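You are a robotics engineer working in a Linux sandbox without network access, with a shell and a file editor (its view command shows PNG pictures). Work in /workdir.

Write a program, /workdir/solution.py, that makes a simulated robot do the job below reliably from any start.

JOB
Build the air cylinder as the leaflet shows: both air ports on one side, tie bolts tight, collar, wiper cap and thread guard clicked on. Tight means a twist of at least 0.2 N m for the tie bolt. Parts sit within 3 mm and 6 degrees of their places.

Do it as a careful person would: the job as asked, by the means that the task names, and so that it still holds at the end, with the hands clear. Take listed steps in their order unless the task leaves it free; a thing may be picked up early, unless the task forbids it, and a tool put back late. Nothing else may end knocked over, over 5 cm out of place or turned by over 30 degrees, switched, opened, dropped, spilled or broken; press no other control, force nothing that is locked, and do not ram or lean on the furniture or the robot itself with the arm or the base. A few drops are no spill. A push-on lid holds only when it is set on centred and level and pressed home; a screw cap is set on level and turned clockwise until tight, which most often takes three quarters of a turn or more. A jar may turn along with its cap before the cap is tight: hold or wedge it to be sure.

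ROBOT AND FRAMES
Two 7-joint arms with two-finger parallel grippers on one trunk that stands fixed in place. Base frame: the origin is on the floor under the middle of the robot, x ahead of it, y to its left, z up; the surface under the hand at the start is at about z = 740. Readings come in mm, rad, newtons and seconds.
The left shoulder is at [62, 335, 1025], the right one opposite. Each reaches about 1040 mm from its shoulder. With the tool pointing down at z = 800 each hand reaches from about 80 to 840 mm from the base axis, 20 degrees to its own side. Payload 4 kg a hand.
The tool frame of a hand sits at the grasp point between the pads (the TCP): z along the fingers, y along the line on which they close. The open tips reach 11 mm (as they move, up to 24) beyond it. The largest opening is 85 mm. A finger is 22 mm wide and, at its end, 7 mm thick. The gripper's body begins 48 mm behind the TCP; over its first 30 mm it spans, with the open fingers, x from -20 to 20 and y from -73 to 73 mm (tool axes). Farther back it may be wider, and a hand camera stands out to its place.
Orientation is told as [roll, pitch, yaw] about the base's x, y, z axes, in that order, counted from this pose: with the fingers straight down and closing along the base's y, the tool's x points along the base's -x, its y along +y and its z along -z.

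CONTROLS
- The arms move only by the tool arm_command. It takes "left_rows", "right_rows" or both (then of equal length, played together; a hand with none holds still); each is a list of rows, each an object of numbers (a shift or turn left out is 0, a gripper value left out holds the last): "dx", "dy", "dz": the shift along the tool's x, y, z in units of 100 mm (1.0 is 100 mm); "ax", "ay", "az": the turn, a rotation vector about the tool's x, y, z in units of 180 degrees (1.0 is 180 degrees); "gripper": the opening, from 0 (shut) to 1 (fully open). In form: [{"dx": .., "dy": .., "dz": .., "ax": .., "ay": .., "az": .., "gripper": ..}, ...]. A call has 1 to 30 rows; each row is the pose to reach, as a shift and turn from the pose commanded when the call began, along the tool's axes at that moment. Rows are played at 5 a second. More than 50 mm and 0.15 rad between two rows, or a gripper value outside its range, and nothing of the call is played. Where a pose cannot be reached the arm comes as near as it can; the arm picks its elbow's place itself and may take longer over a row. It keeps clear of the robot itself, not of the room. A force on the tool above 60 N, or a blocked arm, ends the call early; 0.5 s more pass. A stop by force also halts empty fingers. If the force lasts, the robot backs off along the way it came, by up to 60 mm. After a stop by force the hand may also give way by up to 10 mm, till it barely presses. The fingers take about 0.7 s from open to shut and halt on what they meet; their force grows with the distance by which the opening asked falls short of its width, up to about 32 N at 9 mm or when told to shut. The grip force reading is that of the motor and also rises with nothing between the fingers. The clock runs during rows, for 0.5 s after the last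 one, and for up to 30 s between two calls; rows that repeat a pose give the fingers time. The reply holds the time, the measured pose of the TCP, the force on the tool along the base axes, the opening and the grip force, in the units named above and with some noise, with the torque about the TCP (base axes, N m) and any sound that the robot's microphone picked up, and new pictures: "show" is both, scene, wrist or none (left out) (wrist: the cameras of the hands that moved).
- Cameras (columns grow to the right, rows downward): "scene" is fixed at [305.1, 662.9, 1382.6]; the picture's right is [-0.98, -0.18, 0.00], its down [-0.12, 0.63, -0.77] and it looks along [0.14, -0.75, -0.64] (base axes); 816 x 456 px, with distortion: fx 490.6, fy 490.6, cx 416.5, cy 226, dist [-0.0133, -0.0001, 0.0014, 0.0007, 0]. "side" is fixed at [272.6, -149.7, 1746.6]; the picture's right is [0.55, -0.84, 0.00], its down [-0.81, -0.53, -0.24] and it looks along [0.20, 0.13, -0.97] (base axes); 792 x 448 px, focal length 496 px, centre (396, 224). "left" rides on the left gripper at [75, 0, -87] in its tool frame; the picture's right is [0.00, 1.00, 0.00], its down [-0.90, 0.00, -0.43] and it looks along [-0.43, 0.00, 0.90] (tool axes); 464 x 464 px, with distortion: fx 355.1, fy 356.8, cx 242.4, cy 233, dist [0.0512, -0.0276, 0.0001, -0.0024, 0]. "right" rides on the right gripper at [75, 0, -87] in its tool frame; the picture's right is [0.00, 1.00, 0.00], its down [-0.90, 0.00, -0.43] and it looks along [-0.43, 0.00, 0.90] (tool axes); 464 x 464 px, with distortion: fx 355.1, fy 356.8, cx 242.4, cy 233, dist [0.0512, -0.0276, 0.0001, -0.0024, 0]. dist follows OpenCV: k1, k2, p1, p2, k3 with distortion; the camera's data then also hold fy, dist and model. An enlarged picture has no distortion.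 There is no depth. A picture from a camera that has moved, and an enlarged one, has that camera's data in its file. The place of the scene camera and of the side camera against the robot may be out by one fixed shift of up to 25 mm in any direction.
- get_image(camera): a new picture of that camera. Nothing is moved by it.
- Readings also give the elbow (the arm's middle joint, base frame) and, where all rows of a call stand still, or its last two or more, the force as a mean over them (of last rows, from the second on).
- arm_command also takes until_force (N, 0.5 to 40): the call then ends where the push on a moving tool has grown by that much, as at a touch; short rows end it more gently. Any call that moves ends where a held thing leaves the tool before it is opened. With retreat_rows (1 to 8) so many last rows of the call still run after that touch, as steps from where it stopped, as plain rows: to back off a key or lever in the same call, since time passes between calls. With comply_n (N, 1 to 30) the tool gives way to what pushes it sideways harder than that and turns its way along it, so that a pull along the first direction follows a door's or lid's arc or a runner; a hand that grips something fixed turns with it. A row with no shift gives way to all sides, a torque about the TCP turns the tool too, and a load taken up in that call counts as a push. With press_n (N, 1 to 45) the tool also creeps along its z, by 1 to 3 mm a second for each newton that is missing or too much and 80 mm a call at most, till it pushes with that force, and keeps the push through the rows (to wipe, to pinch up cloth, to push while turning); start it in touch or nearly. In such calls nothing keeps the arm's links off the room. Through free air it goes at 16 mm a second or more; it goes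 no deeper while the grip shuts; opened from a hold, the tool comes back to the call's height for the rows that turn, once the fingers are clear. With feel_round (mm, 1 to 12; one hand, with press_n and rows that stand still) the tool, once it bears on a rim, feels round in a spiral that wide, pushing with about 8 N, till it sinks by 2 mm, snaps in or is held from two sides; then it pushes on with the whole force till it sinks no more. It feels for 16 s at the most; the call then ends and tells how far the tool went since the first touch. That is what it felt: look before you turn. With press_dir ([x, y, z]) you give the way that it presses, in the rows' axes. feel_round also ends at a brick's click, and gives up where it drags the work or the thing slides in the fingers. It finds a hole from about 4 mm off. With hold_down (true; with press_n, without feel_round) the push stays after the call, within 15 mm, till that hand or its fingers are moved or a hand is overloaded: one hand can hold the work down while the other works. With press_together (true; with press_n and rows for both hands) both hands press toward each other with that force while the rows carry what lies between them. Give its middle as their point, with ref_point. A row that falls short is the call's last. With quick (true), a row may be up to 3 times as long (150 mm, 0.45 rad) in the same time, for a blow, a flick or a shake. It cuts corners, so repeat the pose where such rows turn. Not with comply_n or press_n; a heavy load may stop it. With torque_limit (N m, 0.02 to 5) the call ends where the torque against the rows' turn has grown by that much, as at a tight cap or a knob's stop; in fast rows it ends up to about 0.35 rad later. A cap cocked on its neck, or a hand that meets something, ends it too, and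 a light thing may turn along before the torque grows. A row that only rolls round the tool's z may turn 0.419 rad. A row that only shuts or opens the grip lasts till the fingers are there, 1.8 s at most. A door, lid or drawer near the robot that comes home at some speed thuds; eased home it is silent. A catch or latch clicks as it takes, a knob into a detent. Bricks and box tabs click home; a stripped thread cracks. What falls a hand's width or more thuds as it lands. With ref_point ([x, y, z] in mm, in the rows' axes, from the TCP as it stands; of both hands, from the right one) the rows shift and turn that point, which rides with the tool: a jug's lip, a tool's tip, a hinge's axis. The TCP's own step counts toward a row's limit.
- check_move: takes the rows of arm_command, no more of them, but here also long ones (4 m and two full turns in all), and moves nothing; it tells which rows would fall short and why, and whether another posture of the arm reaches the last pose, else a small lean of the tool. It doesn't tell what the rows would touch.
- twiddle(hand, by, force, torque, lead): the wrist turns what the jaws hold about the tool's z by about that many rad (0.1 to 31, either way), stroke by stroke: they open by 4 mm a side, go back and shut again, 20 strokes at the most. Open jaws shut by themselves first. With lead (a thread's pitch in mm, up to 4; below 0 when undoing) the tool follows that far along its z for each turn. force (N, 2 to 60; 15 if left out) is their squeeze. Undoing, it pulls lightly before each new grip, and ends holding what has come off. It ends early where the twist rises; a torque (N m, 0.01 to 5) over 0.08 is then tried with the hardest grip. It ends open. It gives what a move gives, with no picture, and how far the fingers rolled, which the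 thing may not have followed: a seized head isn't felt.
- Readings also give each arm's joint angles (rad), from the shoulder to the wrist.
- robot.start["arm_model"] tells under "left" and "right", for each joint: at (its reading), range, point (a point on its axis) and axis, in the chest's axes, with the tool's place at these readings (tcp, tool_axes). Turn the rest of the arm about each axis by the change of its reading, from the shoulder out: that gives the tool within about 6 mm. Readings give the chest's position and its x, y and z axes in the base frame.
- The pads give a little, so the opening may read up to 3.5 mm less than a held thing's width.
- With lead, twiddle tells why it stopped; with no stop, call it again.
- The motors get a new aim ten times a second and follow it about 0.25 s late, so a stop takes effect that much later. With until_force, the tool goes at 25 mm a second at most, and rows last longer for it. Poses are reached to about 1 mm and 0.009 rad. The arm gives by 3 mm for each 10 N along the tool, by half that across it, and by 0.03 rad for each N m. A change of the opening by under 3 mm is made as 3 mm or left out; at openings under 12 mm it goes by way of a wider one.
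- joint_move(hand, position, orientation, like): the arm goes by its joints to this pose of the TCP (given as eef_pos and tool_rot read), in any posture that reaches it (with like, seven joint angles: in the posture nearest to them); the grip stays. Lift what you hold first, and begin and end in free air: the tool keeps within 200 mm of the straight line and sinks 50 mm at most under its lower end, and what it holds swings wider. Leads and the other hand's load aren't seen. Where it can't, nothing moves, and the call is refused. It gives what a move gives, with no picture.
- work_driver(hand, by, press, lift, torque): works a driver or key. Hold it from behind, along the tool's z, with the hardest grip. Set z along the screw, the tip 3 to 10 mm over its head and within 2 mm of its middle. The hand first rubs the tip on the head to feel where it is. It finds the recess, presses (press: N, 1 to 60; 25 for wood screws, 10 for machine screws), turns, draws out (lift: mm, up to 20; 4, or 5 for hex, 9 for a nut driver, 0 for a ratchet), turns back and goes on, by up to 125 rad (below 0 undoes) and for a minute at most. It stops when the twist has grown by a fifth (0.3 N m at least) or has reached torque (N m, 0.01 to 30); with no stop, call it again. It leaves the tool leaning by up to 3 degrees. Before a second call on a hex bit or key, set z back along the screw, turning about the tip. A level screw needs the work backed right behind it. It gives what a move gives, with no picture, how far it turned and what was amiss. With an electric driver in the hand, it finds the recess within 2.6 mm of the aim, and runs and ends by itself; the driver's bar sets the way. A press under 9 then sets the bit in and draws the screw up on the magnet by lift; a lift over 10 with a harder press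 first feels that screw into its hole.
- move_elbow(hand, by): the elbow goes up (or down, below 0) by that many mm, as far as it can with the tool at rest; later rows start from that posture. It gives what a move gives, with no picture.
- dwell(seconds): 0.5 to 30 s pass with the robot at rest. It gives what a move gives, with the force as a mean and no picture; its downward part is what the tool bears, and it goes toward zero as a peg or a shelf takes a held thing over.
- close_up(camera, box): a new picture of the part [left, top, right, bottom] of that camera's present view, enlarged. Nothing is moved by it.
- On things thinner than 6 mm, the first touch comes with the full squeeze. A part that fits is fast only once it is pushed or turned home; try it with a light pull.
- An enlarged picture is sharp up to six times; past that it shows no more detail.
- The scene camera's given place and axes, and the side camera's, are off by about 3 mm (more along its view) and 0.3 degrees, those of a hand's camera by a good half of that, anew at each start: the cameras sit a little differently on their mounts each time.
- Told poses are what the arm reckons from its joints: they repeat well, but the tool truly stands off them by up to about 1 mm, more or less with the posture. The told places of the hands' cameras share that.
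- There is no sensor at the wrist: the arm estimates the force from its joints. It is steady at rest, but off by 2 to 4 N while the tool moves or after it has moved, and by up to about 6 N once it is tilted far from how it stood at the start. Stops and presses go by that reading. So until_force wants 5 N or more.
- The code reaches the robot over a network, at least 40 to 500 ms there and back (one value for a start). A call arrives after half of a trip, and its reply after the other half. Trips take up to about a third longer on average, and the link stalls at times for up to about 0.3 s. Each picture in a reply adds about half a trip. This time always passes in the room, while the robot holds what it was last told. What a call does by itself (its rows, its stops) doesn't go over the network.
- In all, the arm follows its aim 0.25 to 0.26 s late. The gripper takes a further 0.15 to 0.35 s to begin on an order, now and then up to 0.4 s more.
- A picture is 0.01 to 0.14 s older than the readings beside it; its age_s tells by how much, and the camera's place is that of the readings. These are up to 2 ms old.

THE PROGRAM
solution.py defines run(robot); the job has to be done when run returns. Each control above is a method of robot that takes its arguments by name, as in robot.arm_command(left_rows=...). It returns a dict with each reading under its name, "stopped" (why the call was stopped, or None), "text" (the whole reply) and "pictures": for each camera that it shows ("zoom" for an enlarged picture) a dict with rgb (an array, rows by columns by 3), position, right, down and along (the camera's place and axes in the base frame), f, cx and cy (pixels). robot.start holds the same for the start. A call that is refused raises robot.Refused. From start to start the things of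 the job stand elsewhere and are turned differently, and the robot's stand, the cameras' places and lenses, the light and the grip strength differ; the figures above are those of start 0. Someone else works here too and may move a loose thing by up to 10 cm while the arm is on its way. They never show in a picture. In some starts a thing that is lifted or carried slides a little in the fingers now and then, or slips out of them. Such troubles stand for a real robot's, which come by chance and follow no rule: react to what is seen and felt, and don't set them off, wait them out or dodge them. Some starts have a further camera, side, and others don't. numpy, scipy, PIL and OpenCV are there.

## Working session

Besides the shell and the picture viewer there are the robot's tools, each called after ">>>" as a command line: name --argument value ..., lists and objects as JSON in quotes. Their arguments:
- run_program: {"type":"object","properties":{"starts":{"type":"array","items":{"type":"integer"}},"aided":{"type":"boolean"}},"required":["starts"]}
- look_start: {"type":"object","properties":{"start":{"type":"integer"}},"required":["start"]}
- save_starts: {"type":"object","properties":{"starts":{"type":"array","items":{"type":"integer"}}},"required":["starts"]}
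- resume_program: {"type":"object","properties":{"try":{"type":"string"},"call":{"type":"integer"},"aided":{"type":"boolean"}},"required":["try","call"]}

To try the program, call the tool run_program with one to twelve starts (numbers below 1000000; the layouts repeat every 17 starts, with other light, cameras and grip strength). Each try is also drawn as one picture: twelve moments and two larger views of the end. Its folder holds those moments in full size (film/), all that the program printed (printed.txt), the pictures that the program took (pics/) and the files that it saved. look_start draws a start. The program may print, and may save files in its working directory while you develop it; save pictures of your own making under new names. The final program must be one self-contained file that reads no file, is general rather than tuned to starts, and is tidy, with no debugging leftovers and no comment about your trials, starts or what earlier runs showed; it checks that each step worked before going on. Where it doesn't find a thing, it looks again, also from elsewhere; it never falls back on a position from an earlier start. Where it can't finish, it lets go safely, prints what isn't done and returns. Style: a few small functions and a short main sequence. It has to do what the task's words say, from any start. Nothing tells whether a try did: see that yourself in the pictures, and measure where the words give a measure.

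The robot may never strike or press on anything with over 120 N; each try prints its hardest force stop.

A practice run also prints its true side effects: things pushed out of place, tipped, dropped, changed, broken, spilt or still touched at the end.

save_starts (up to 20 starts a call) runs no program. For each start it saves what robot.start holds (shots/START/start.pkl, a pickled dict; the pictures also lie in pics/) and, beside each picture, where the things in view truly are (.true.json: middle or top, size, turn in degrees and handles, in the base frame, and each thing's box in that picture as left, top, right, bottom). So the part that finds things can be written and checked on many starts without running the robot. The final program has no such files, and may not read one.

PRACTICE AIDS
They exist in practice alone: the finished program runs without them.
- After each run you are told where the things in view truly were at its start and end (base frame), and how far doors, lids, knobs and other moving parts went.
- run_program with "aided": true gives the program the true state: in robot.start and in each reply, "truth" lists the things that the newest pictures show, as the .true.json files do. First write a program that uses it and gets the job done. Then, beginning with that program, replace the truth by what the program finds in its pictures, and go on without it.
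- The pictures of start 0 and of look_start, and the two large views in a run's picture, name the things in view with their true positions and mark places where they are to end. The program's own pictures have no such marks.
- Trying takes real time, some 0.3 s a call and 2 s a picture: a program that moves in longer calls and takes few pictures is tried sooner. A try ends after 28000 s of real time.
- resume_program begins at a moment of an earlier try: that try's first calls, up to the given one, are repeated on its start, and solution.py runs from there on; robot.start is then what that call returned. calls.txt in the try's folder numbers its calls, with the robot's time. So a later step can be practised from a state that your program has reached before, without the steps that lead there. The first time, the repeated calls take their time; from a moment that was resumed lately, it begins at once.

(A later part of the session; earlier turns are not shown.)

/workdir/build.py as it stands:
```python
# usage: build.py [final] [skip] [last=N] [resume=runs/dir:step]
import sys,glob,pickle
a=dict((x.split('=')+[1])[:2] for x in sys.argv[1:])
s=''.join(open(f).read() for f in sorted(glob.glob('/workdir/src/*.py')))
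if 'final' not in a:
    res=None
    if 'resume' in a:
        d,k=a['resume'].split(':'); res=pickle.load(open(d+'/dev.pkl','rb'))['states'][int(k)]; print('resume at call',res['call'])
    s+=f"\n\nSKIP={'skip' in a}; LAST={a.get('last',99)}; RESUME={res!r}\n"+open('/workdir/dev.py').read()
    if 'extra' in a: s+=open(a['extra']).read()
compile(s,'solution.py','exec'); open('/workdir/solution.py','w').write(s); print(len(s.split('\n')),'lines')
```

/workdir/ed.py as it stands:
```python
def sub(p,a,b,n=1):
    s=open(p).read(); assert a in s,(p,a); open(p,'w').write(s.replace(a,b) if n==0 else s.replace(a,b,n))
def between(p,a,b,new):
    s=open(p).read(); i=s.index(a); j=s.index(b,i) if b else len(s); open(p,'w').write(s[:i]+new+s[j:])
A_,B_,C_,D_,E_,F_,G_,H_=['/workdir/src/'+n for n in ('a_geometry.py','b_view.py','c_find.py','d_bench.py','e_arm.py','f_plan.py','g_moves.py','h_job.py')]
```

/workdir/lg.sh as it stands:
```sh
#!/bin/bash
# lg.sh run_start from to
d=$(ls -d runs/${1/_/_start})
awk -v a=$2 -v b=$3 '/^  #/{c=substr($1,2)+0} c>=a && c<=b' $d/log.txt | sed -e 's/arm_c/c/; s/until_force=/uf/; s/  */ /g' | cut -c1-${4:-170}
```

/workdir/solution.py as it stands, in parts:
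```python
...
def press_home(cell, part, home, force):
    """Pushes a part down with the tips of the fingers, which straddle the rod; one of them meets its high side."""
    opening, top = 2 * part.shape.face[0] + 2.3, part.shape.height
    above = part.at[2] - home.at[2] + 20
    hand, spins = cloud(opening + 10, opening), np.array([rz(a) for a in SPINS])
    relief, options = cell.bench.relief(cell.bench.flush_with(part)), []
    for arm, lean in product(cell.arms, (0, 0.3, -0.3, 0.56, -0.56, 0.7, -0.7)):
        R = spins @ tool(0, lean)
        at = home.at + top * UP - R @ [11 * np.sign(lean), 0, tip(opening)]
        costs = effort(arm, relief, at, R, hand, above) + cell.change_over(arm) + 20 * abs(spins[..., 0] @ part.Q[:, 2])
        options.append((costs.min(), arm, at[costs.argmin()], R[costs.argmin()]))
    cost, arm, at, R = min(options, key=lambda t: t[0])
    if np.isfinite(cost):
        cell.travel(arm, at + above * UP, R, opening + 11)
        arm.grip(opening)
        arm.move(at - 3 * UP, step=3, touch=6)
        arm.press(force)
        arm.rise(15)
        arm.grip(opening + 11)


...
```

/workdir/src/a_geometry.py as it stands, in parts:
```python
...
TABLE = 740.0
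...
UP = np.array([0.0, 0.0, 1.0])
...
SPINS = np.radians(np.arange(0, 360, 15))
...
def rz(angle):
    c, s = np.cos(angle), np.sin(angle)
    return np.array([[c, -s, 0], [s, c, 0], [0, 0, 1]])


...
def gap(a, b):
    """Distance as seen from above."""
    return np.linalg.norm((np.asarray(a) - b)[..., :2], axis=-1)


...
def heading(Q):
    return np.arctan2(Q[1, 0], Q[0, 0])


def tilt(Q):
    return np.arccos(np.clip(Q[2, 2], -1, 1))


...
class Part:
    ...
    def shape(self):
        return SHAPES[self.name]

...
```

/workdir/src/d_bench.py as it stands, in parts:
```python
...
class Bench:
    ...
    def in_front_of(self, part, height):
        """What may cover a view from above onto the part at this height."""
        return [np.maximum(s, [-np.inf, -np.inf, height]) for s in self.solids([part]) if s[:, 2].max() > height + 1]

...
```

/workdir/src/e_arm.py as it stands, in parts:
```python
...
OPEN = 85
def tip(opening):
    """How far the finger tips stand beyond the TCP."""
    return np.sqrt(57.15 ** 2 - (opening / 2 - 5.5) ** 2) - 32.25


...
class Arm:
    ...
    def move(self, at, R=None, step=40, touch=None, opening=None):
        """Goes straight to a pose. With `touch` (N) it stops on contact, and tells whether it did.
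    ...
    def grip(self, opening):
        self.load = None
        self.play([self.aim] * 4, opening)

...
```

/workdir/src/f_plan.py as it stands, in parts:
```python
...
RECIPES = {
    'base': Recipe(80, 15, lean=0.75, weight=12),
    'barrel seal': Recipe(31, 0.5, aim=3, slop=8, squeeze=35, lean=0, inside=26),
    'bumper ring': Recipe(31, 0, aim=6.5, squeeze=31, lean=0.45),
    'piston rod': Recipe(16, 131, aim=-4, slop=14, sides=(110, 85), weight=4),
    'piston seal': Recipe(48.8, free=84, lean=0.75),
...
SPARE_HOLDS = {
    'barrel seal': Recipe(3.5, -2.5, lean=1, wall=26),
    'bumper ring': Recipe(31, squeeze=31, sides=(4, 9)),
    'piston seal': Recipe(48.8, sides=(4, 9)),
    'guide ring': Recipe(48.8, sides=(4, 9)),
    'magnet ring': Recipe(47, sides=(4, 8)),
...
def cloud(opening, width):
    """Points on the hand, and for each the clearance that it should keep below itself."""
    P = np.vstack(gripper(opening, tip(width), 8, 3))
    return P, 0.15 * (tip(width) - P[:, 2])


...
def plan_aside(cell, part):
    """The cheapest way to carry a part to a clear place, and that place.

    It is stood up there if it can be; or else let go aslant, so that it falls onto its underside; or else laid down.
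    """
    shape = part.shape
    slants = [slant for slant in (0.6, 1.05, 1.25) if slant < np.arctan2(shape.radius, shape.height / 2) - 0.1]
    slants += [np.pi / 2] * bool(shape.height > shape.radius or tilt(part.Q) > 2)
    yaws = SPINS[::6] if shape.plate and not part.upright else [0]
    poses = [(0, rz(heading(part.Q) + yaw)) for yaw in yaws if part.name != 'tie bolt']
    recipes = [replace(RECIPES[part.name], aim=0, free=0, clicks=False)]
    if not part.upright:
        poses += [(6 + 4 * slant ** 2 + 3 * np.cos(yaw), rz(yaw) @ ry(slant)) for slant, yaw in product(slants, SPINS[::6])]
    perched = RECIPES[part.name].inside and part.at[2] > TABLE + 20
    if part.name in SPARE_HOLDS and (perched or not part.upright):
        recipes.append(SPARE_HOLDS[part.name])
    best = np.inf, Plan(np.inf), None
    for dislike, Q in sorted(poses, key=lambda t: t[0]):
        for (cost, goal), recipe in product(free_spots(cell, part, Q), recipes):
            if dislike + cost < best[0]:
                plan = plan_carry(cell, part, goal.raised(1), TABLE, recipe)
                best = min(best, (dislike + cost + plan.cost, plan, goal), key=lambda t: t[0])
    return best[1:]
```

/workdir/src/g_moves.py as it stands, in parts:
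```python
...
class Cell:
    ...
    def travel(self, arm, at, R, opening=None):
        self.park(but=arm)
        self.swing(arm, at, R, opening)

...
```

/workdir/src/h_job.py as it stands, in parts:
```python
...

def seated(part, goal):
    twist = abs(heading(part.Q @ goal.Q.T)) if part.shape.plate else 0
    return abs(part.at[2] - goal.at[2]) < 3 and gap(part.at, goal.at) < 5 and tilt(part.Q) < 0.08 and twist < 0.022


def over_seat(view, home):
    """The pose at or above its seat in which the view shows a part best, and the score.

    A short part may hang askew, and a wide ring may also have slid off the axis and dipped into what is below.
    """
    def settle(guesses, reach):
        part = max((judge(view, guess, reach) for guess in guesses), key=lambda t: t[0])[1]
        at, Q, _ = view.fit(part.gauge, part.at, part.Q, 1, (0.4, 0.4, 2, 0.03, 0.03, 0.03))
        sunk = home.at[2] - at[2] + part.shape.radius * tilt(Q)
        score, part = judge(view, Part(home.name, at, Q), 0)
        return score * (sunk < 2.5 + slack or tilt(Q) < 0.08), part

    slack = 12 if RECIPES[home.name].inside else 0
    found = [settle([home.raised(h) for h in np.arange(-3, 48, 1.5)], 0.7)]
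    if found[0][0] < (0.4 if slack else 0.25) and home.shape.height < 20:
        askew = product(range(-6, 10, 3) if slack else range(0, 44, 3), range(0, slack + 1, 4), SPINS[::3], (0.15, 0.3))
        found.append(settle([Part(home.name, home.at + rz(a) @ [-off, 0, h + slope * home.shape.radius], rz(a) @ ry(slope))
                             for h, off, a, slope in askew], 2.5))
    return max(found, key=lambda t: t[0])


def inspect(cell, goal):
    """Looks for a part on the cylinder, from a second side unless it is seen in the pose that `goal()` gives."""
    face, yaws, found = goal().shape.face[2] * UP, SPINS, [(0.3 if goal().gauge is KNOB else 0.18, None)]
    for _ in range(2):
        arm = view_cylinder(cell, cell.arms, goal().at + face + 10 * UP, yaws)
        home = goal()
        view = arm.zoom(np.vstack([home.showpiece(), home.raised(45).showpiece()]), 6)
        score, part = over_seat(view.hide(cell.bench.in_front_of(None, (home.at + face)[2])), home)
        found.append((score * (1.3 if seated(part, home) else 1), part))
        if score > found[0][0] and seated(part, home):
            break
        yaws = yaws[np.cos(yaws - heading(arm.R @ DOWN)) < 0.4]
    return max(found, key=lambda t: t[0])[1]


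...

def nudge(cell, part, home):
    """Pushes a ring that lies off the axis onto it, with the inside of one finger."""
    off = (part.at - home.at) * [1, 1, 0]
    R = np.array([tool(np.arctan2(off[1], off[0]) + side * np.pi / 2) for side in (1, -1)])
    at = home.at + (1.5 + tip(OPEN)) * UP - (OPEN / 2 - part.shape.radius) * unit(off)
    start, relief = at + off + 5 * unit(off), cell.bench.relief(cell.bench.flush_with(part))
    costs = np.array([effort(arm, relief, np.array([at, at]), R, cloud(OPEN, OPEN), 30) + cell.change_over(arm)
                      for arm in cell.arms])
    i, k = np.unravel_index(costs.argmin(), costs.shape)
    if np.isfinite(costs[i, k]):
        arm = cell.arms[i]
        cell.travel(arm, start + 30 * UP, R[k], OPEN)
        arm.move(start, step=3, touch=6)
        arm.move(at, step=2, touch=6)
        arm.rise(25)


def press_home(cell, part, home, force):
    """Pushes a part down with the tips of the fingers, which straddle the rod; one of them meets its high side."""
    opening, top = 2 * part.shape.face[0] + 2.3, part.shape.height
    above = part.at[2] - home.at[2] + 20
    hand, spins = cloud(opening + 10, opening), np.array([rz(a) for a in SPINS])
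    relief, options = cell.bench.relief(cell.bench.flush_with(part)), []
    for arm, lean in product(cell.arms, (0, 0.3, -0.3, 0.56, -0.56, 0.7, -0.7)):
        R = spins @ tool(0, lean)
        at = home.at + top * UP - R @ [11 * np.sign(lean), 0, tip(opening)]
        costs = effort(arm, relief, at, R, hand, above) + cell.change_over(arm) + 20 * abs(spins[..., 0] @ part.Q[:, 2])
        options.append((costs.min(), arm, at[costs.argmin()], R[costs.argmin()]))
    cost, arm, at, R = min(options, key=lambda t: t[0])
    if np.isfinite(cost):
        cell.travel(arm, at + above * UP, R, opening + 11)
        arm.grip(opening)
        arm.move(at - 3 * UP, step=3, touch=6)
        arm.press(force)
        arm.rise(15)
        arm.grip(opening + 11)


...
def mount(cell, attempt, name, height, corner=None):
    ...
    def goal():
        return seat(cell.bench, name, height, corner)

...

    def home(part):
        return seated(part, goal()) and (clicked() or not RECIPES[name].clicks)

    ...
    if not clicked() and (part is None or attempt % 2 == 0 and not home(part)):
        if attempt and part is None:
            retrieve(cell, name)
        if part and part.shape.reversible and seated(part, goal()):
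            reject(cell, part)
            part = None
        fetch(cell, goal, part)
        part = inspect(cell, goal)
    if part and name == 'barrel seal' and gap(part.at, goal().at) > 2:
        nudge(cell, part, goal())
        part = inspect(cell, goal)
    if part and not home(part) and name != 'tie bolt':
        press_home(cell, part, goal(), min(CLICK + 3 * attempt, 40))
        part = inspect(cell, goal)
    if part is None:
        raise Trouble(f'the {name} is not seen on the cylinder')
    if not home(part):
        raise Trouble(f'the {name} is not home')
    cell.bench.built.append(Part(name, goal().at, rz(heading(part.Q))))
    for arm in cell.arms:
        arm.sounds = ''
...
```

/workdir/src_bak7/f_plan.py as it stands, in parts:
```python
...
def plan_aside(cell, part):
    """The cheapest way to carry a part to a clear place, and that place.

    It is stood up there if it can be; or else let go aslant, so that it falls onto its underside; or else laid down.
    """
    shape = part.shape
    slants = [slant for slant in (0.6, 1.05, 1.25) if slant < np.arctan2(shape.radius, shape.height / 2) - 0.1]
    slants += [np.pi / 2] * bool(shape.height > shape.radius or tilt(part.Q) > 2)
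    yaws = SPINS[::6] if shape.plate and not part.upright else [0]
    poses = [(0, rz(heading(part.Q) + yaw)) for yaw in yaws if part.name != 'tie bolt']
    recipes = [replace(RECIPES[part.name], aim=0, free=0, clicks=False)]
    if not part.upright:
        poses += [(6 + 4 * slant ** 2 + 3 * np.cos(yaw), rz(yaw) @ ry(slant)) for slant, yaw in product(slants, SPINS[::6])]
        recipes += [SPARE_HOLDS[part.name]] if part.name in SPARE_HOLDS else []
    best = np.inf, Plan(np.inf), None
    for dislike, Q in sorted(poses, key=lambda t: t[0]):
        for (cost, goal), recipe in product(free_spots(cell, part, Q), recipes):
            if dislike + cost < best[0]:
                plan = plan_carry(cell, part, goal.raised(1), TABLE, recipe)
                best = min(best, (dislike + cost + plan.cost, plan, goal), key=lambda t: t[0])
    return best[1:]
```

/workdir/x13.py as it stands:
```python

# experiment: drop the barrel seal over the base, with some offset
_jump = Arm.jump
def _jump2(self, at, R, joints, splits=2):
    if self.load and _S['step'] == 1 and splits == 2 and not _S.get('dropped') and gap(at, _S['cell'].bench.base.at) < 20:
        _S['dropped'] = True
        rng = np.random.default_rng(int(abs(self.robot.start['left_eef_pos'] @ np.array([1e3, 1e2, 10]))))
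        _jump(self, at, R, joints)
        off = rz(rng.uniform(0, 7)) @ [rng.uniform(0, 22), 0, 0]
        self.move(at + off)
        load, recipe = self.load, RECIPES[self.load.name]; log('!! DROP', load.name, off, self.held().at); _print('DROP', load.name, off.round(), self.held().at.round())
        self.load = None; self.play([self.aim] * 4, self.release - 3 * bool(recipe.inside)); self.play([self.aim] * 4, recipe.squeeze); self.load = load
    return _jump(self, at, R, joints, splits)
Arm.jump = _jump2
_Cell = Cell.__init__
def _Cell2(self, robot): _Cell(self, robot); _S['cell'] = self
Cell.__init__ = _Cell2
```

```bash
cd /workdir && python3 - <<'E'
from ed import *
sub(F_,"""    perched = RECIPES[part.name].inside and part.at[2] > TABLE + 20
    if part.name in SPARE_HOLDS and (perched or not part.upright):
        recipes.append(SPARE_HOLDS[part.name])
""","""        recipes += [SPARE_HOLDS[part.name]] if part.name in SPARE_HOLDS else []
""")
between(H_,"def nudge(","def press_home(",'''def gather(arm, tips):
    """Closes the fingers round the barrel seal, with their tips kept at one point, which pushes it onto the axis."""
    start, R = arm.aim
    arm.move(tips - tip(OPEN) * R[:, 2], step=3, touch=6)
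    for opening in range(OPEN - 4, 52, -4):
        arm.move(tips - tip(opening) * R[:, 2], opening=opening)
    arm.grip(70)
    arm.move(start, step=8)


''')
sub(H_,"""    above = part.at[2] - home.at[2] + 20
    hand, spins = cloud(opening + 10, opening), np.array([rz(a) for a in SPINS])
""","""    above, wide = part.at[2] - home.at[2] + 20, OPEN if part.name == 'barrel seal' else opening + 11
    hand, spins = cloud(wide, opening), np.array([rz(a) for a in SPINS])
""")
sub(H_,"""        cell.travel(arm, at + above * UP, R, opening + 11)
        arm.grip(opening)
""","""        cell.travel(arm, at + above * UP, R, wide)
        if wide == OPEN:
            gather(arm, at + tip(opening) * R[:, 2] - (top - 1.5) * UP)
        arm.grip(opening)
""")
sub(H_,"""    if part and name == 'barrel seal' and gap(part.at, goal().at) > 2:
        nudge(cell, part, goal())
        part = inspect(cell, goal)
    if part and not home(part) and name != 'tie bolt':
""","""    if part and name != 'tie bolt' and not home(part, 0.55 if RECIPES[name].inside else 1):
""")
sub(H_,"""    def home(part):
        return seated(part, goal()) and""","""    def home(part, tolerance=1):
        return seated(part, goal(), tolerance) and""")
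between(H_,"def seated(","def over_seat(",'''def seated(part, goal, tolerance=1):
    twist = abs(heading(part.Q @ goal.Q.T)) if part.shape.plate else 0
    return max(abs(part.at[2] - goal.at[2]) / 3, gap(part.at, goal.at) / 5, tilt(part.Q) / 0.08, twist / 0.022) < tolerance


''')
sub(H_,"in_front_of(None, (home.at + face)[2]))","in_front_of(None, (home.at + face)[2] + 2))")
sub(H_,"if wide == OPEN:","if part.name == 'barrel seal':")
E
python3 build.py skip last=1 extra=x13.py
```

```text
2020 lines
```

>>> run_program --starts '[200,201,203,204,205,208,211]' --aided true

```text
start 200: the program ran to its end; ended at 309 s after 125 calls; force stops 0; side effects: none; picture: runs/059_start200/film.png
truly, at the start (base frame, mm): cylinder base middle [529.0, 18.0, 762.0], turned -76.0 degrees; barrel seal middle [665.0, -40.0, 755.0], turned -90.0 degrees; bumper ring middle [557.0, -108.0, 744.0], turned 36.0 degrees; piston rod middle [823.0, -310.0, 828.0], turned 9.0 degrees; piston seal middle [406.0, 201.0, 744.0], turned -171.0 degrees; guide ring middle [461.0, -395.0, 745.0], turned 147.0 degrees; magnet ring middle [510.0, 197.0, 744.0], turned 31.0 degrees; piston seal middle [416.0, 47.0, 744.0], turned 139.0 degrees; piston disc middle [746.0, -235.0, 744.0], turned -107.0 degrees; cylinder barrel middle [490.0, 322.0, 788.0], turned 81.0 degrees; stepped seal middle [620.0, 305.0, 745.0], turned 109.0 degrees; cylinder head middle [568.0, -279.0, 759.0], turned 133.0 degrees; guide bush middle [595.0, 196.0, 753.0], turned -56.0 degrees; tie bolt middle [666.0, -111.0, 826.0], turned -90.0 degrees; tie bolt middle [666.0, -167.0, 826.0], turned -90.0 degrees; tie bolt middle [666.0, -223.0, 826.0], turned -90.0 degrees
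truly, at the end (base frame, mm): cylinder base middle [529.0, 18.0, 762.0], turned -76.0 degrees; barrel seal middle [537.0, 20.0, 776.0], turned -123.0 degrees; bumper ring middle [557.0, -108.0, 744.0], turned 36.0 degrees; piston rod middle [823.0, -310.0, 828.0], turned 9.0 degrees; piston seal middle [406.0, 201.0, 744.0], turned -171.0 degrees; guide ring middle [461.0, -395.0, 745.0], turned 147.0 degrees; magnet ring middle [510.0, 197.0, 744.0], turned 31.0 degrees; piston seal middle [416.0, 47.0, 744.0], turned 139.0 degrees; piston disc middle [746.0, -235.0, 744.0], turned -107.0 degrees; cylinder barrel middle [490.0, 322.0, 788.0], turned 81.0 degrees; stepped seal middle [620.0, 305.0, 745.0], turned 109.0 degrees; cylinder head middle [568.0, -279.0, 759.0], turned 133.0 degrees; guide bush middle [595.0, 196.0, 753.0], turned -56.0 degrees; tie bolt middle [666.0, -111.0, 826.0], turned -90.0 degrees; tie bolt middle [666.0, -167.0, 826.0], turned -90.0 degrees; tie bolt middle [666.0, -223.0, 826.0], turned -90.0 degrees
DROP barrel seal [-9. -3.  0.] [528.  17. 960.]
[1#85] Trouble: the barrel seal is not seen in the fingers
[2#122] Not done: mount the bumper ring; mount the piston rod; mount the piston seal; mount the gu
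MB 382 t 309.0 real 159 calls 125

start 201: the program ran to its end; ended at 492 s after 186 calls; force stops 0; side effects: none; picture: runs/059_start201/film.png
truly, at the start (base frame, mm): cylinder base middle [439.0, 54.0, 762.0], turned -91.0 degrees; barrel seal middle [565.0, -40.0, 755.0], turned -90.0 degrees; bumper ring middle [329.0, 21.0, 744.0], turned 67.0 degrees; piston rod middle [305.0, -250.0, 828.0], turned -81.0 degrees; piston seal middle [497.0, -89.0, 744.0], turned 93.0 degrees; guide ring middle [676.0, -219.0, 745.0], turned 137.0 degrees; magnet ring middle [468.0, 269.0, 744.0], turned -135.0 degrees; piston seal middle [540.0, 37.0, 744.0], turned 50.0 degrees; piston disc middle [416.0, -58.0, 744.0], turned 12.0 degrees; cylinder barrel middle [348.0, 254.0, 788.0], turned -74.0 degrees; stepped seal middle [571.0, 133.0, 745.0], turned -150.0 degrees; cylinder head middle [432.0, -257.0, 759.0], turned -83.0 degrees; guide bush middle [299.0, 131.0, 753.0], turned -132.0 degrees; tie bolt middle [566.0, -111.0, 826.0], turned -90.0 degrees; tie bolt middle [566.0, -167.0, 826.0], turned -90.0 degrees; tie bolt middle [566.0, -223.0, 826.0], turned -90.0 degrees
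truly, at the end (base frame, mm): cylinder base middle [439.0, 54.0, 762.0], turned -91.0 degrees; barrel seal middle [448.0, 54.0, 776.0], turned -129.0 degrees; bumper ring middle [329.0, 21.0, 744.0], turned 67.0 degrees; piston rod middle [305.0, -250.0, 828.0], turned -81.0 degrees; piston seal middle [497.0, -89.0, 744.0], turned 93.0 degrees; guide ring middle [676.0, -219.0, 745.0], turned 137.0 degrees; magnet ring middle [468.0, 269.0, 744.0], turned -135.0 degrees; piston seal middle [540.0, 37.0, 744.0], turned 50.0 degrees; piston disc middle [416.0, -58.0, 744.0], turned 12.0 degrees; cylinder barrel middle [348.0, 254.0, 788.0], turned -74.0 degrees; stepped seal middle [571.0, 133.0, 745.0], turned -150.0 degrees; cylinder head middle [432.0, -257.0, 759.0], turned -83.0 degrees; guide bush middle [299.0, 131.0, 753.0], turned -132.0 degrees; tie bolt middle [566.0, -111.0, 826.0], turned -90.0 degrees; tie bolt middle [566.0, -167.0, 826.0], turned -90.0 degrees; tie bolt middle [566.0, -223.0, 826.0], turned -90.0 degrees
DROP barrel seal [ 7. 11.  0.] [455.  66. 960.]
[1#81] Trouble: the barrel seal is not seen in the fingers
[2#183] Not done: mount the bumper ring; mount the piston rod; mount the piston seal; mount the gu
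MB 383 t 492.0 real 247 calls 186

start 203: the program ran to its end; ended at 429 s after 138 calls; force stops 0; side effects: none; picture: runs/059_start203/film.png
truly, at the start (base frame, mm): cylinder base middle [557.0, -6.0, 762.0], turned 179.0 degrees; barrel seal middle [665.0, -90.0, 755.0], turned -90.0 degrees; bumper ring middle [710.0, 132.0, 744.0], turned -137.0 degrees; piston rod middle [810.0, -404.0, 756.0], turned 81.0 degrees; piston seal middle [539.0, 122.0, 744.0], turned -74.0 degrees; guide ring middle [545.0, -179.0, 745.0], turned 94.0 degrees; magnet ring middle [635.0, 116.0, 744.0], turned -174.0 degrees; piston seal middle [445.0, -102.0, 744.0], turned -143.0 degrees; piston disc middle [406.0, -313.0, 744.0], turned 63.0 degrees; cylinder barrel middle [699.0, 29.0, 788.0], turned -76.0 degrees; stepped seal middle [447.0, 124.0, 745.0], turned 79.0 degrees; cylinder head middle [523.0, -320.0, 759.0], turned -115.0 degrees; guide bush middle [376.0, -8.0, 753.0], turned 178.0 degrees; tie bolt middle [666.0, -161.0, 826.0], turned -90.0 degrees; tie bolt middle [666.0, -217.0, 826.0], turned -90.0 degrees; tie bolt middle [666.0, -273.0, 826.0], turned -90.0 degrees
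truly, at the end (base frame, mm): cylinder base middle [557.0, -6.0, 762.0], turned 179.0 degrees; barrel seal middle [557.0, -15.0, 776.0], turned 147.0 degrees; bumper ring middle [710.0, 132.0, 744.0], turned -137.0 degrees; piston rod middle [810.0, -404.0, 756.0], turned 81.0 degrees; piston seal middle [539.0, 122.0, 744.0], turned -74.0 degrees; guide ring middle [545.0, -179.0, 745.0], turned 94.0 degrees; magnet ring middle [635.0, 116.0, 744.0], turned -174.0 degrees; piston seal middle [445.0, -102.0, 744.0], turned -143.0 degrees; piston disc middle [406.0, -313.0, 744.0], turned 63.0 degrees; cylinder barrel middle [699.0, 29.0, 788.0], turned -76.0 degrees; stepped seal middle [447.0, 124.0, 745.0], turned 79.0 degrees; cylinder head middle [523.0, -320.0, 759.0], turned -115.0 degrees; guide bush middle [376.0, -8.0, 753.0], turned 178.0 degrees; tie bolt middle [666.0, -161.0, 826.0], turned -90.0 degrees; tie bolt middle [666.0, -217.0, 826.0], turned -90.0 degrees; tie bolt middle [666.0, -273.0, 826.0], turned -90.0 degrees
DROP barrel seal [-7.  7.  0.] [550.  -8. 960.]
[2#135] Not done: mount the bumper ring; mount the piston rod; mount the piston seal; mount the gu
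MB 369 t 429.0 real 211 calls 138

start 204: the program ran to its end; ended at 1370 s after 594 calls; force stops 0; side effects: none; picture: runs/059_start204/film.png
truly, at the start (base frame, mm): cylinder base middle [439.0, 129.0, 762.0], turned -89.0 degrees; barrel seal middle [565.0, -40.0, 755.0], turned -90.0 degrees; bumper ring middle [342.0, 76.0, 744.0], turned -72.0 degrees; piston rod middle [309.0, -172.0, 828.0], turned -171.0 degrees; piston seal middle [372.0, -254.0, 744.0], turned -135.0 degrees; guide ring middle [477.0, -140.0, 745.0], turned -15.0 degrees; magnet ring middle [317.0, 264.0, 744.0], turned 68.0 degrees; piston seal middle [393.0, -172.0, 744.0], turned 82.0 degrees; piston disc middle [365.0, -69.0, 744.0], turned -164.0 degrees; cylinder barrel middle [508.0, 306.0, 788.0], turned 102.0 degrees; stepped seal middle [560.0, 150.0, 745.0], turned 162.0 degrees; cylinder head middle [414.0, -362.0, 759.0], turned 96.0 degrees; guide bush middle [652.0, -257.0, 753.0], turned 63.0 degrees; tie bolt middle [566.0, -111.0, 826.0], turned -90.0 degrees; tie bolt middle [566.0, -167.0, 826.0], turned -90.0 degrees; tie bolt middle [566.0, -223.0, 826.0], turned -90.0 degrees
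truly, at the end (base frame, mm): cylinder base middle [439.0, 128.0, 762.0], turned -89.0 degrees; barrel seal middle [447.0, 127.0, 776.0], turned -56.0 degrees; bumper ring middle [342.0, 76.0, 744.0], turned -72.0 degrees; piston rod middle [309.0, -172.0, 828.0], turned -171.0 degrees; piston seal middle [372.0, -254.0, 744.0], turned -135.0 degrees; guide ring middle [477.0, -140.0, 745.0], turned -15.0 degrees; magnet ring middle [317.0, 264.0, 744.0], turned 68.0 degrees; piston seal middle [393.0, -172.0, 744.0], turned 82.0 degrees; piston disc middle [365.0, -69.0, 744.0], turned -164.0 degrees; cylinder barrel middle [508.0, 306.0, 788.0], turned 102.0 degrees; stepped seal middle [560.0, 150.0, 745.0], turned 162.0 degrees; cylinder head middle [414.0, -362.0, 759.0], turned 96.0 degrees; guide bush middle [652.0, -257.0, 753.0], turned 63.0 degrees; tie bolt middle [566.0, -111.0, 826.0], turned -90.0 degrees; tie bolt middle [566.0, -167.0, 826.0], turned -90.0 degrees; tie bolt middle [566.0, -223.0, 826.0], turned -90.0 degrees
DROP barrel seal [0. 0. 0.] [447. 128. 960.]
[1#81] Trouble: the barrel seal is not seen in the fingers
[1#152] Trouble: the barrel seal is not home
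[1#198] Trouble: no arm can bring the barrel seal to the cylinder
[1#262] Trouble: the barrel seal is not home
[1#308] Trouble: no arm can bring the barrel seal to the cylinder
[1#374] Trouble: the barrel seal is not home
[1#420] Trouble: no arm can bring the barrel seal to the cylinder
[1#485] Trouble: the barrel seal is not home
[1#531] Trouble: no arm can bring the barrel seal to the cylinder
[2#591] Not done: mount the bumper ring; mount the piston rod; mount the piston seal; mount the gu
MB 387 t 1370.2 real 688 calls 594

start 205: the program ran to its end; ended at 456 s after 186 calls; force stops 1, the hardest at 60 N; side effects: none; picture: runs/059_start205/film.png
truly, at the start (base frame, mm): cylinder base middle [443.0, 56.0, 762.0], turned -93.0 degrees; barrel seal middle [565.0, -40.0, 755.0], turned -90.0 degrees; bumper ring middle [445.0, 288.0, 744.0], turned -57.0 degrees; piston rod middle [734.0, -277.0, 828.0], turned 149.0 degrees; piston seal middle [304.0, -208.0, 744.0], turned -150.0 degrees; guide ring middle [454.0, -122.0, 745.0], turned -133.0 degrees; magnet ring middle [427.0, 171.0, 744.0], turned 165.0 degrees; piston seal middle [316.0, -46.0, 744.0], turned 158.0 degrees; piston disc middle [347.0, 59.0, 744.0], turned -172.0 degrees; cylinder barrel middle [588.0, 57.0, 788.0], turned -100.0 degrees; stepped seal middle [585.0, 157.0, 745.0], turned -107.0 degrees; cylinder head middle [421.0, -221.0, 759.0], turned -81.0 degrees; guide bush middle [489.0, -336.0, 753.0], turned -67.0 degrees; tie bolt middle [566.0, -111.0, 826.0], turned -90.0 degrees; tie bolt middle [566.0, -167.0, 826.0], turned -90.0 degrees; tie bolt middle [566.0, -223.0, 826.0], turned -90.0 degrees
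truly, at the end (base frame, mm): cylinder base middle [443.0, 56.0, 762.0], turned -93.0 degrees; barrel seal middle [451.0, 56.0, 776.0], turned -92.0 degrees; bumper ring middle [445.0, 288.0, 744.0], turned -57.0 degrees; piston rod middle [734.0, -277.0, 828.0], turned 149.0 degrees; piston seal middle [304.0, -208.0, 744.0], turned -150.0 degrees; guide ring middle [454.0, -122.0, 745.0], turned -133.0 degrees; magnet ring middle [427.0, 171.0, 744.0], turned 165.0 degrees; piston seal middle [316.0, -46.0, 744.0], turned 158.0 degrees; piston disc middle [347.0, 59.0, 744.0], turned -172.0 degrees; cylinder barrel middle [588.0, 57.0, 788.0], turned -100.0 degrees; stepped seal middle [585.0, 157.0, 745.0], turned -107.0 degrees; cylinder head middle [421.0, -221.0, 759.0], turned -81.0 degrees; guide bush middle [489.0, -336.0, 753.0], turned -67.0 degrees; tie bolt middle [566.0, -111.0, 826.0], turned -90.0 degrees; tie bolt middle [566.0, -167.0, 826.0], turned -90.0 degrees; tie bolt middle [566.0, -223.0, 826.0], turned -90.0 degrees
DROP barrel seal [-13.  -0.   0.] [438.  55. 961.]
[1#125] Trouble: the barrel seal is not home
[2#183] Not done: mount the bumper ring; mount the piston rod; mount the piston seal; mount the gu
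MB 386 t 455.7 real 236 calls 186

start 208: the program ran to its end; ended at 345 s after 123 calls; force stops 0; side effects: none; picture: runs/059_start208/film.png
truly, at the start (base frame, mm): cylinder base middle [511.0, 95.0, 762.0], turned -87.0 degrees; barrel seal middle [565.0, -40.0, 755.0], turned -90.0 degrees; bumper ring middle [408.0, 100.0, 744.0], turned 74.0 degrees; piston rod middle [652.0, -382.0, 828.0], turned -77.0 degrees; piston seal middle [443.0, -246.0, 744.0], turned -174.0 degrees; guide ring middle [708.0, -248.0, 745.0], turned -53.0 degrees; magnet ring middle [384.0, 309.0, 744.0], turned -19.0 degrees; piston seal middle [360.0, -102.0, 744.0], turned 129.0 degrees; piston disc middle [619.0, -42.0, 744.0], turned -139.0 degrees; cylinder barrel middle [455.0, -39.0, 788.0], turned 113.0 degrees; stepped seal middle [488.0, 236.0, 745.0], turned -136.0 degrees; cylinder head middle [337.0, -360.0, 759.0], turned -37.0 degrees; guide bush middle [388.0, -179.0, 753.0], turned -98.0 degrees; tie bolt middle [566.0, -111.0, 826.0], turned -90.0 degrees; tie bolt middle [566.0, -167.0, 826.0], turned -90.0 degrees; tie bolt middle [566.0, -223.0, 826.0], turned -90.0 degrees
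truly, at the end (base frame, mm): cylinder base middle [511.0, 95.0, 762.0], turned -87.0 degrees; barrel seal middle [519.0, 95.0, 776.0], turned -44.0 degrees; bumper ring middle [408.0, 100.0, 744.0], turned 74.0 degrees; piston rod middle [652.0, -382.0, 828.0], turned -77.0 degrees; piston seal middle [443.0, -246.0, 744.0], turned -174.0 degrees; guide ring middle [708.0, -248.0, 745.0], turned -53.0 degrees; magnet ring middle [384.0, 309.0, 744.0], turned -19.0 degrees; piston seal middle [360.0, -102.0, 744.0], turned 129.0 degrees; piston disc middle [619.0, -42.0, 744.0], turned -139.0 degrees; cylinder barrel middle [455.0, -39.0, 788.0], turned 113.0 degrees; stepped seal middle [488.0, 236.0, 745.0], turned -136.0 degrees; cylinder head middle [337.0, -360.0, 759.0], turned -37.0 degrees; guide bush middle [388.0, -179.0, 753.0], turned -98.0 degrees; tie bolt middle [566.0, -111.0, 826.0], turned -90.0 degrees; tie bolt middle [566.0, -167.0, 826.0], turned -90.0 degrees; tie bolt middle [566.0, -223.0, 826.0], turned -90.0 degrees
DROP barrel seal [2. 1. 0.] [520.  96. 960.]
[2#120] Not done: mount the bumper ring; mount the piston rod; mount the piston seal; mount the gu
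MB 386 t 344.4 real 172 calls 123

start 211: the program ran to its end; ended at 393 s after 154 calls; force stops 0; side effects: none; picture: runs/059_start211/film.png
truly, at the start (base frame, mm): cylinder base middle [623.0, -25.0, 762.0], turned 171.0 degrees; barrel seal middle [715.0, -140.0, 755.0], turned -90.0 degrees; bumper ring middle [465.0, -130.0, 744.0], turned 85.0 degrees; piston rod middle [492.0, -518.0, 828.0], turned 138.0 degrees; piston seal middle [505.0, 38.0, 744.0], turned 45.0 degrees; guide ring middle [574.0, -188.0, 745.0], turned 134.0 degrees; magnet ring middle [649.0, 180.0, 744.0], turned -76.0 degrees; piston seal middle [661.0, -139.0, 744.0], turned -95.0 degrees; piston disc middle [515.0, 125.0, 744.0], turned -92.0 degrees; cylinder barrel middle [750.0, 185.0, 788.0], turned 44.0 degrees; stepped seal middle [640.0, 95.0, 745.0], turned 109.0 degrees; cylinder head middle [630.0, -446.0, 759.0], turned -70.0 degrees; guide bush middle [623.0, -315.0, 753.0], turned 179.0 degrees; tie bolt middle [716.0, -211.0, 826.0], turned -90.0 degrees; tie bolt middle [716.0, -267.0, 826.0], turned -90.0 degrees; tie bolt middle [716.0, -323.0, 826.0], turned -90.0 degrees
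truly, at the end (base frame, mm): cylinder base middle [545.0, -53.0, 762.0], turned 170.0 degrees; barrel seal middle [543.0, -61.0, 776.0], turned 149.0 degrees; bumper ring middle [465.0, -130.0, 744.0], turned 85.0 degrees; piston rod middle [492.0, -518.0, 828.0], turned 138.0 degrees; piston seal middle [505.0, 38.0, 744.0], turned 45.0 degrees; guide ring middle [574.0, -188.0, 745.0], turned 134.0 degrees; magnet ring middle [649.0, 180.0, 744.0], turned -76.0 degrees; piston seal middle [661.0, -139.0, 744.0], turned -95.0 degrees; piston disc middle [515.0, 125.0, 744.0], turned -92.0 degrees; cylinder barrel middle [750.0, 185.0, 788.0], turned 44.0 degrees; stepped seal middle [640.0, 95.0, 745.0], turned 109.0 degrees; cylinder head middle [630.0, -446.0, 759.0], turned -70.0 degrees; guide bush middle [623.0, -315.0, 753.0], turned 179.0 degrees; tie bolt middle [716.0, -211.0, 826.0], turned -90.0 degrees; tie bolt middle [716.0, -267.0, 826.0], turned -90.0 degrees; tie bolt middle [716.0, -323.0, 826.0], turned -90.0 degrees
DROP barrel seal [-10.  -6.   0.] [533. -67. 960.]
[2#151] Not done: mount the bumper ring; mount the piston rod; mount the piston seal; mount the gu
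MB 385 t 393.1 real 204 calls 154
```

```bash
cd /workdir && ./lg.sh 059_205 92 125 150 | grep -v "fit\|close_up" | sed 's/array//g' | head -50; echo; ./lg.sh 059_204 110 275 150 | grep -v "survey" | awk '/^ #/{c=$1} /^(<<|>>|!!)|press_n/{print c,$0}' | sed 's/array//g' | head -40; ./lg.sh 059_204 124 142 150
```

```text
 #92 c l t245.4 n4 p[494.0, 67.4, 973.7] F[-2.5, 0.0, -1.2] w85.1
 #93 joint l t249.7 n0 p[461.9, 11.8, 973.3] F[-1.1, -1.2, -0.6] w85.1
 #94 c l t254.3 n4 uf12 p[462.4, 11.7, 881.0] F[-1.1, -1.5, -1.4] w85.1
<< inspect (([-12.28, 3.34, -2.24]), ([ 3.5, 2.3, -176.6]))
 judged 0.24 dz 13.3 col 0.50 vis 1.00
>> press_home 
 #97 c l t259.3 n4 p[462.2, 11.2, 973.8] F[-3.1, 0.7, -1.0] w85.1
 #98 joint l t265.0 n0 p[451.1, 55.1, 970.7] F[-2.0, -0.7, -1.2] w85.1
 #99 c l t272.1 n5 uf12 p[450.8, 55.3, 816.6] F[-0.9, -1.2, -1.1] w85.1
 #100 c l t275.0 n11 uf6 p[450.5, 55.2, 786.7] F[-2.4, 0.2, -0.3] w85.1
 #101 c l t276.6 n2 p[450.7, 55.2, 788.2] F[-2.1, -0.3, -1.4] w81.3
 #102 c l t277.8 n2 p[450.7, 55.2, 790.4] F[-2.6, -1.4, -0.4] w77.1
 #103 c l t279.4 n2 p[450.6, 55.2, 791.1] F[-2.4, -2.1, -0.5] w73.3
 #104 c l t281.1 n2 p[450.6, 55.4, 792.0] F[-1.3, -1.8, -1.2] w69.1
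 #105 c l t282.2 n2 p[450.5, 55.4, 793.3] F[-1.7, -0.8, -0.7] w65.3
 #106 c l t283.3 n2 p[450.6, 55.2, 794.1] F[-1.6, 0.1, -1.1] w61.1
 #107 c l t284.6 n2 p[450.5, 55.3, 795.0] F[-1.2, -0.1, -1.7] w57.3
 #108 c l t286.2 n2 p[450.5, 55.3, 796.4] F[-2.6, 0.2, -0.8] w56.3
 #109 c l t288.1 n4 p[450.5, 55.3, 796.4] F[-2.4, 0.1, -0.7] w70.7
 #110 c l t289.6 n4 p[450.8, 54.5, 816.8] F[-2.1, -0.6, -2.3] w70.7
 #111 c l t291.6 n4 p[450.8, 54.6, 816.7] F[-2.3, -0.5, -2.3] w52.8
 #112 c l t293.8 n8 uf6 p[450.8, 54.9, 802.5] F[-1.3, 1.0, -1.4] w53.1 STOP stopped in row 7 (left hand): the force on the tool changed by as much
 #113 c l t295.2 n9 press_n=30 p[450.3, 57.3, 794.8] F[-0.6, 0.2, 0.0] w53.6 STOP stopped in row 4 (left hand): the force on the tool passed its limit
 #114 c l t296.5 n3 p[450.6, 56.3, 809.1] F[-2.8, -0.8, -2.0] w52.0
 #115 c l t298.5 n4 p[450.6, 56.4, 809.0] F[-2.9, -0.7, -1.9] w64.0
>> inspect 
 #116 c l t300.6 n6 p[450.2, 56.6, 971.0] F[-1.6, 2.1, -0.9] w64.0
 #117 joint l t302.8 n0 p[494.5, 66.8, 973.0] F[-2.3, -1.3, 0.1] w64.0
 #118 c l t307.4 n4 uf12 p[494.3, 66.8, 880.9] F[-2.8, 0.6, -1.9] w84.8
 #121 c l t312.8 n4 p[493.8, 66.6, 973.9] F[-4.2, 1.4, -0.7] w84.8
 #122 joint l t317.2 n0 p[462.1, 11.7, 973.3] F[-1.6, 0.3, 0.1] w84.8
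 #123 c l t321.8 n4 uf12 p[462.3, 11.9, 880.4] F[-2.4, -2.4, -2.3] w84.8
<< inspect (([-2.1 , 1.17, 2.72]), ([-1.7, -4.7, -3.5]))
 judged 0.42 dz 3.0 col 0.75 vis 1.00
!! Trouble: the barrel seal is not home
>> survey 

#111 >> inspect 
#122 << inspect (([2.35, 5.37, 6.7 ]), ([ -8.4, -2.7, -86. ]))
#122 >> press_home 
#139  #139 c l t345.6 n9 press_n=33 p[442.8, 127.2, 797.9] F[-9.2, 5.0, 33.4] w55.6
#142 >> inspect 
#152 << inspect (([-3.96, 5.99, -3.28]), ([ -5.3, 6.7, 133.6]))
#152 !! Trouble: the barrel seal is not home
#175 >> inspect 
#186 << inspect (([3.42, 5.44, 6.66]), ([ -8. , -0.2, -89.9]))
#198 << identify barrel seal near [451. 134. 783.] views 3 score 0.47 (([449.45, 137.06, 779.04]), ([0.05, 0.18, 0.98])) 2s
#198 << best_plan cost inf 0s
#198 << plan_aside barrel seal cost inf None 0s
#198 !! Trouble: no arm can bring the barrel seal to the cylinder
#221 >> inspect 
#232 << inspect (([3.31, 5.69, 6.31]), ([ -7.9, -0.1, -89.6]))
#232 >> press_home 
#249  #249 c l t593.9 n9 press_n=39 p[443.9, 127.7, 796.9] F[-11.3, 6.6, 39.2] w56.4
#252 >> inspect 
#262 << inspect (([1.09, 2.34, 2.99]), ([ -6.2, 1.5, -135.5]))
#262 !! Trouble: the barrel seal is not home
 #124 joint l t314.0 n0 p[442.9, 127.4, 974.1] F[-2.7, 1.0, 0.2] w85.3
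 #125 c l t320.7 n5 uf12 p[443.1, 127.4, 827.9] F[-1.9, 3.3, 0.3] w85.3
 #126 c l t324.1 n14 uf6 p[440.5, 126.9, 789.6] F[-3.0, 2.4, -1.6] w85.3
 #127 c l t325.2 n2 p[441.3, 127.3, 791.1] F[-2.9, 2.3, -2.1] w81.1
 #128 c l t326.2 n2 p[441.3, 127.1, 792.9] F[-2.6, 2.4, -1.9] w77.2
 #129 c l t327.8 n2 p[441.3, 126.9, 793.9] F[-1.9, 2.6, -2.5] w73.3
 #130 c l t329.3 n2 p[442.5, 127.3, 795.2] F[-2.1, 2.6, -1.5] w69.7
 #131 c l t330.4 n2 p[442.2, 127.5, 796.4] F[-1.9, 2.4, -1.6] w65.5
 #132 c l t332.0 n2 p[442.5, 127.3, 797.5] F[-2.0, 2.3, -1.0] w61.6
 #133 c l t333.2 n2 p[442.7, 128.1, 798.4] F[-1.0, 3.2, 1.3] w57.2
 #134 c l t334.5 n2 p[442.9, 128.2, 800.0] F[-1.7, 3.5, 2.3] w54.9
 #135 c l t336.8 n4 p[442.9, 128.1, 800.2] F[-0.7, 2.0, -1.6] w69.9
 #136 c l t338.4 n5 p[442.8, 127.6, 828.3] F[-0.5, 1.0, -1.2] w69.9
 #137 c l t340.2 n4 p[442.9, 127.6, 828.3] F[-0.4, 1.0, -1.3] w52.0
 #138 c l t343.2 n11 uf6 p[443.2, 126.9, 801.1] F[-2.4, 2.0, -0.8] w52.5 STOP stopped in row 11 (left hand): the force on the tool changed by as muc
 #139 c l t345.6 n9 press_n=33 p[442.8, 127.2, 797.9] F[-9.2, 5.0, 33.4] w55.6
 #140 c l t348.0 n3 p[443.6, 127.9, 799.7] F[-1.4, 1.5, 1.2] w52.0 STOP stopped in row 3 (left hand): the held thing left the tool; the comman
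 #141 c l t349.3 n3 p[443.1, 127.3, 812.7] F[-0.7, 4.2, -1.1] w52.0
 #142 c l t351.1 n4 p[443.2, 127.3, 812.7] F[-0.6, 4.1, -1.0] w63.2
>> inspect 
```

```bash
cd /workdir && python3 - <<'E'
from ed import *
sub(H_,"+ 20 * abs(spins[..., 0] @ part.Q[:, 2])","+ 40 * abs(spins[..., 0] @ part.Q[:, 2])")
E
rm -rf src_bak8; cp -r src src_bak8; python3 build.py final; python3 -m pyflakes solution.py 2>/dev/null | head; awk 'length>130' solution.py | wc -l; df -h /workdir | tail -1
```

```text
1872 lines
0
/dev/vda        252G  8.6G   73G  11% /
```

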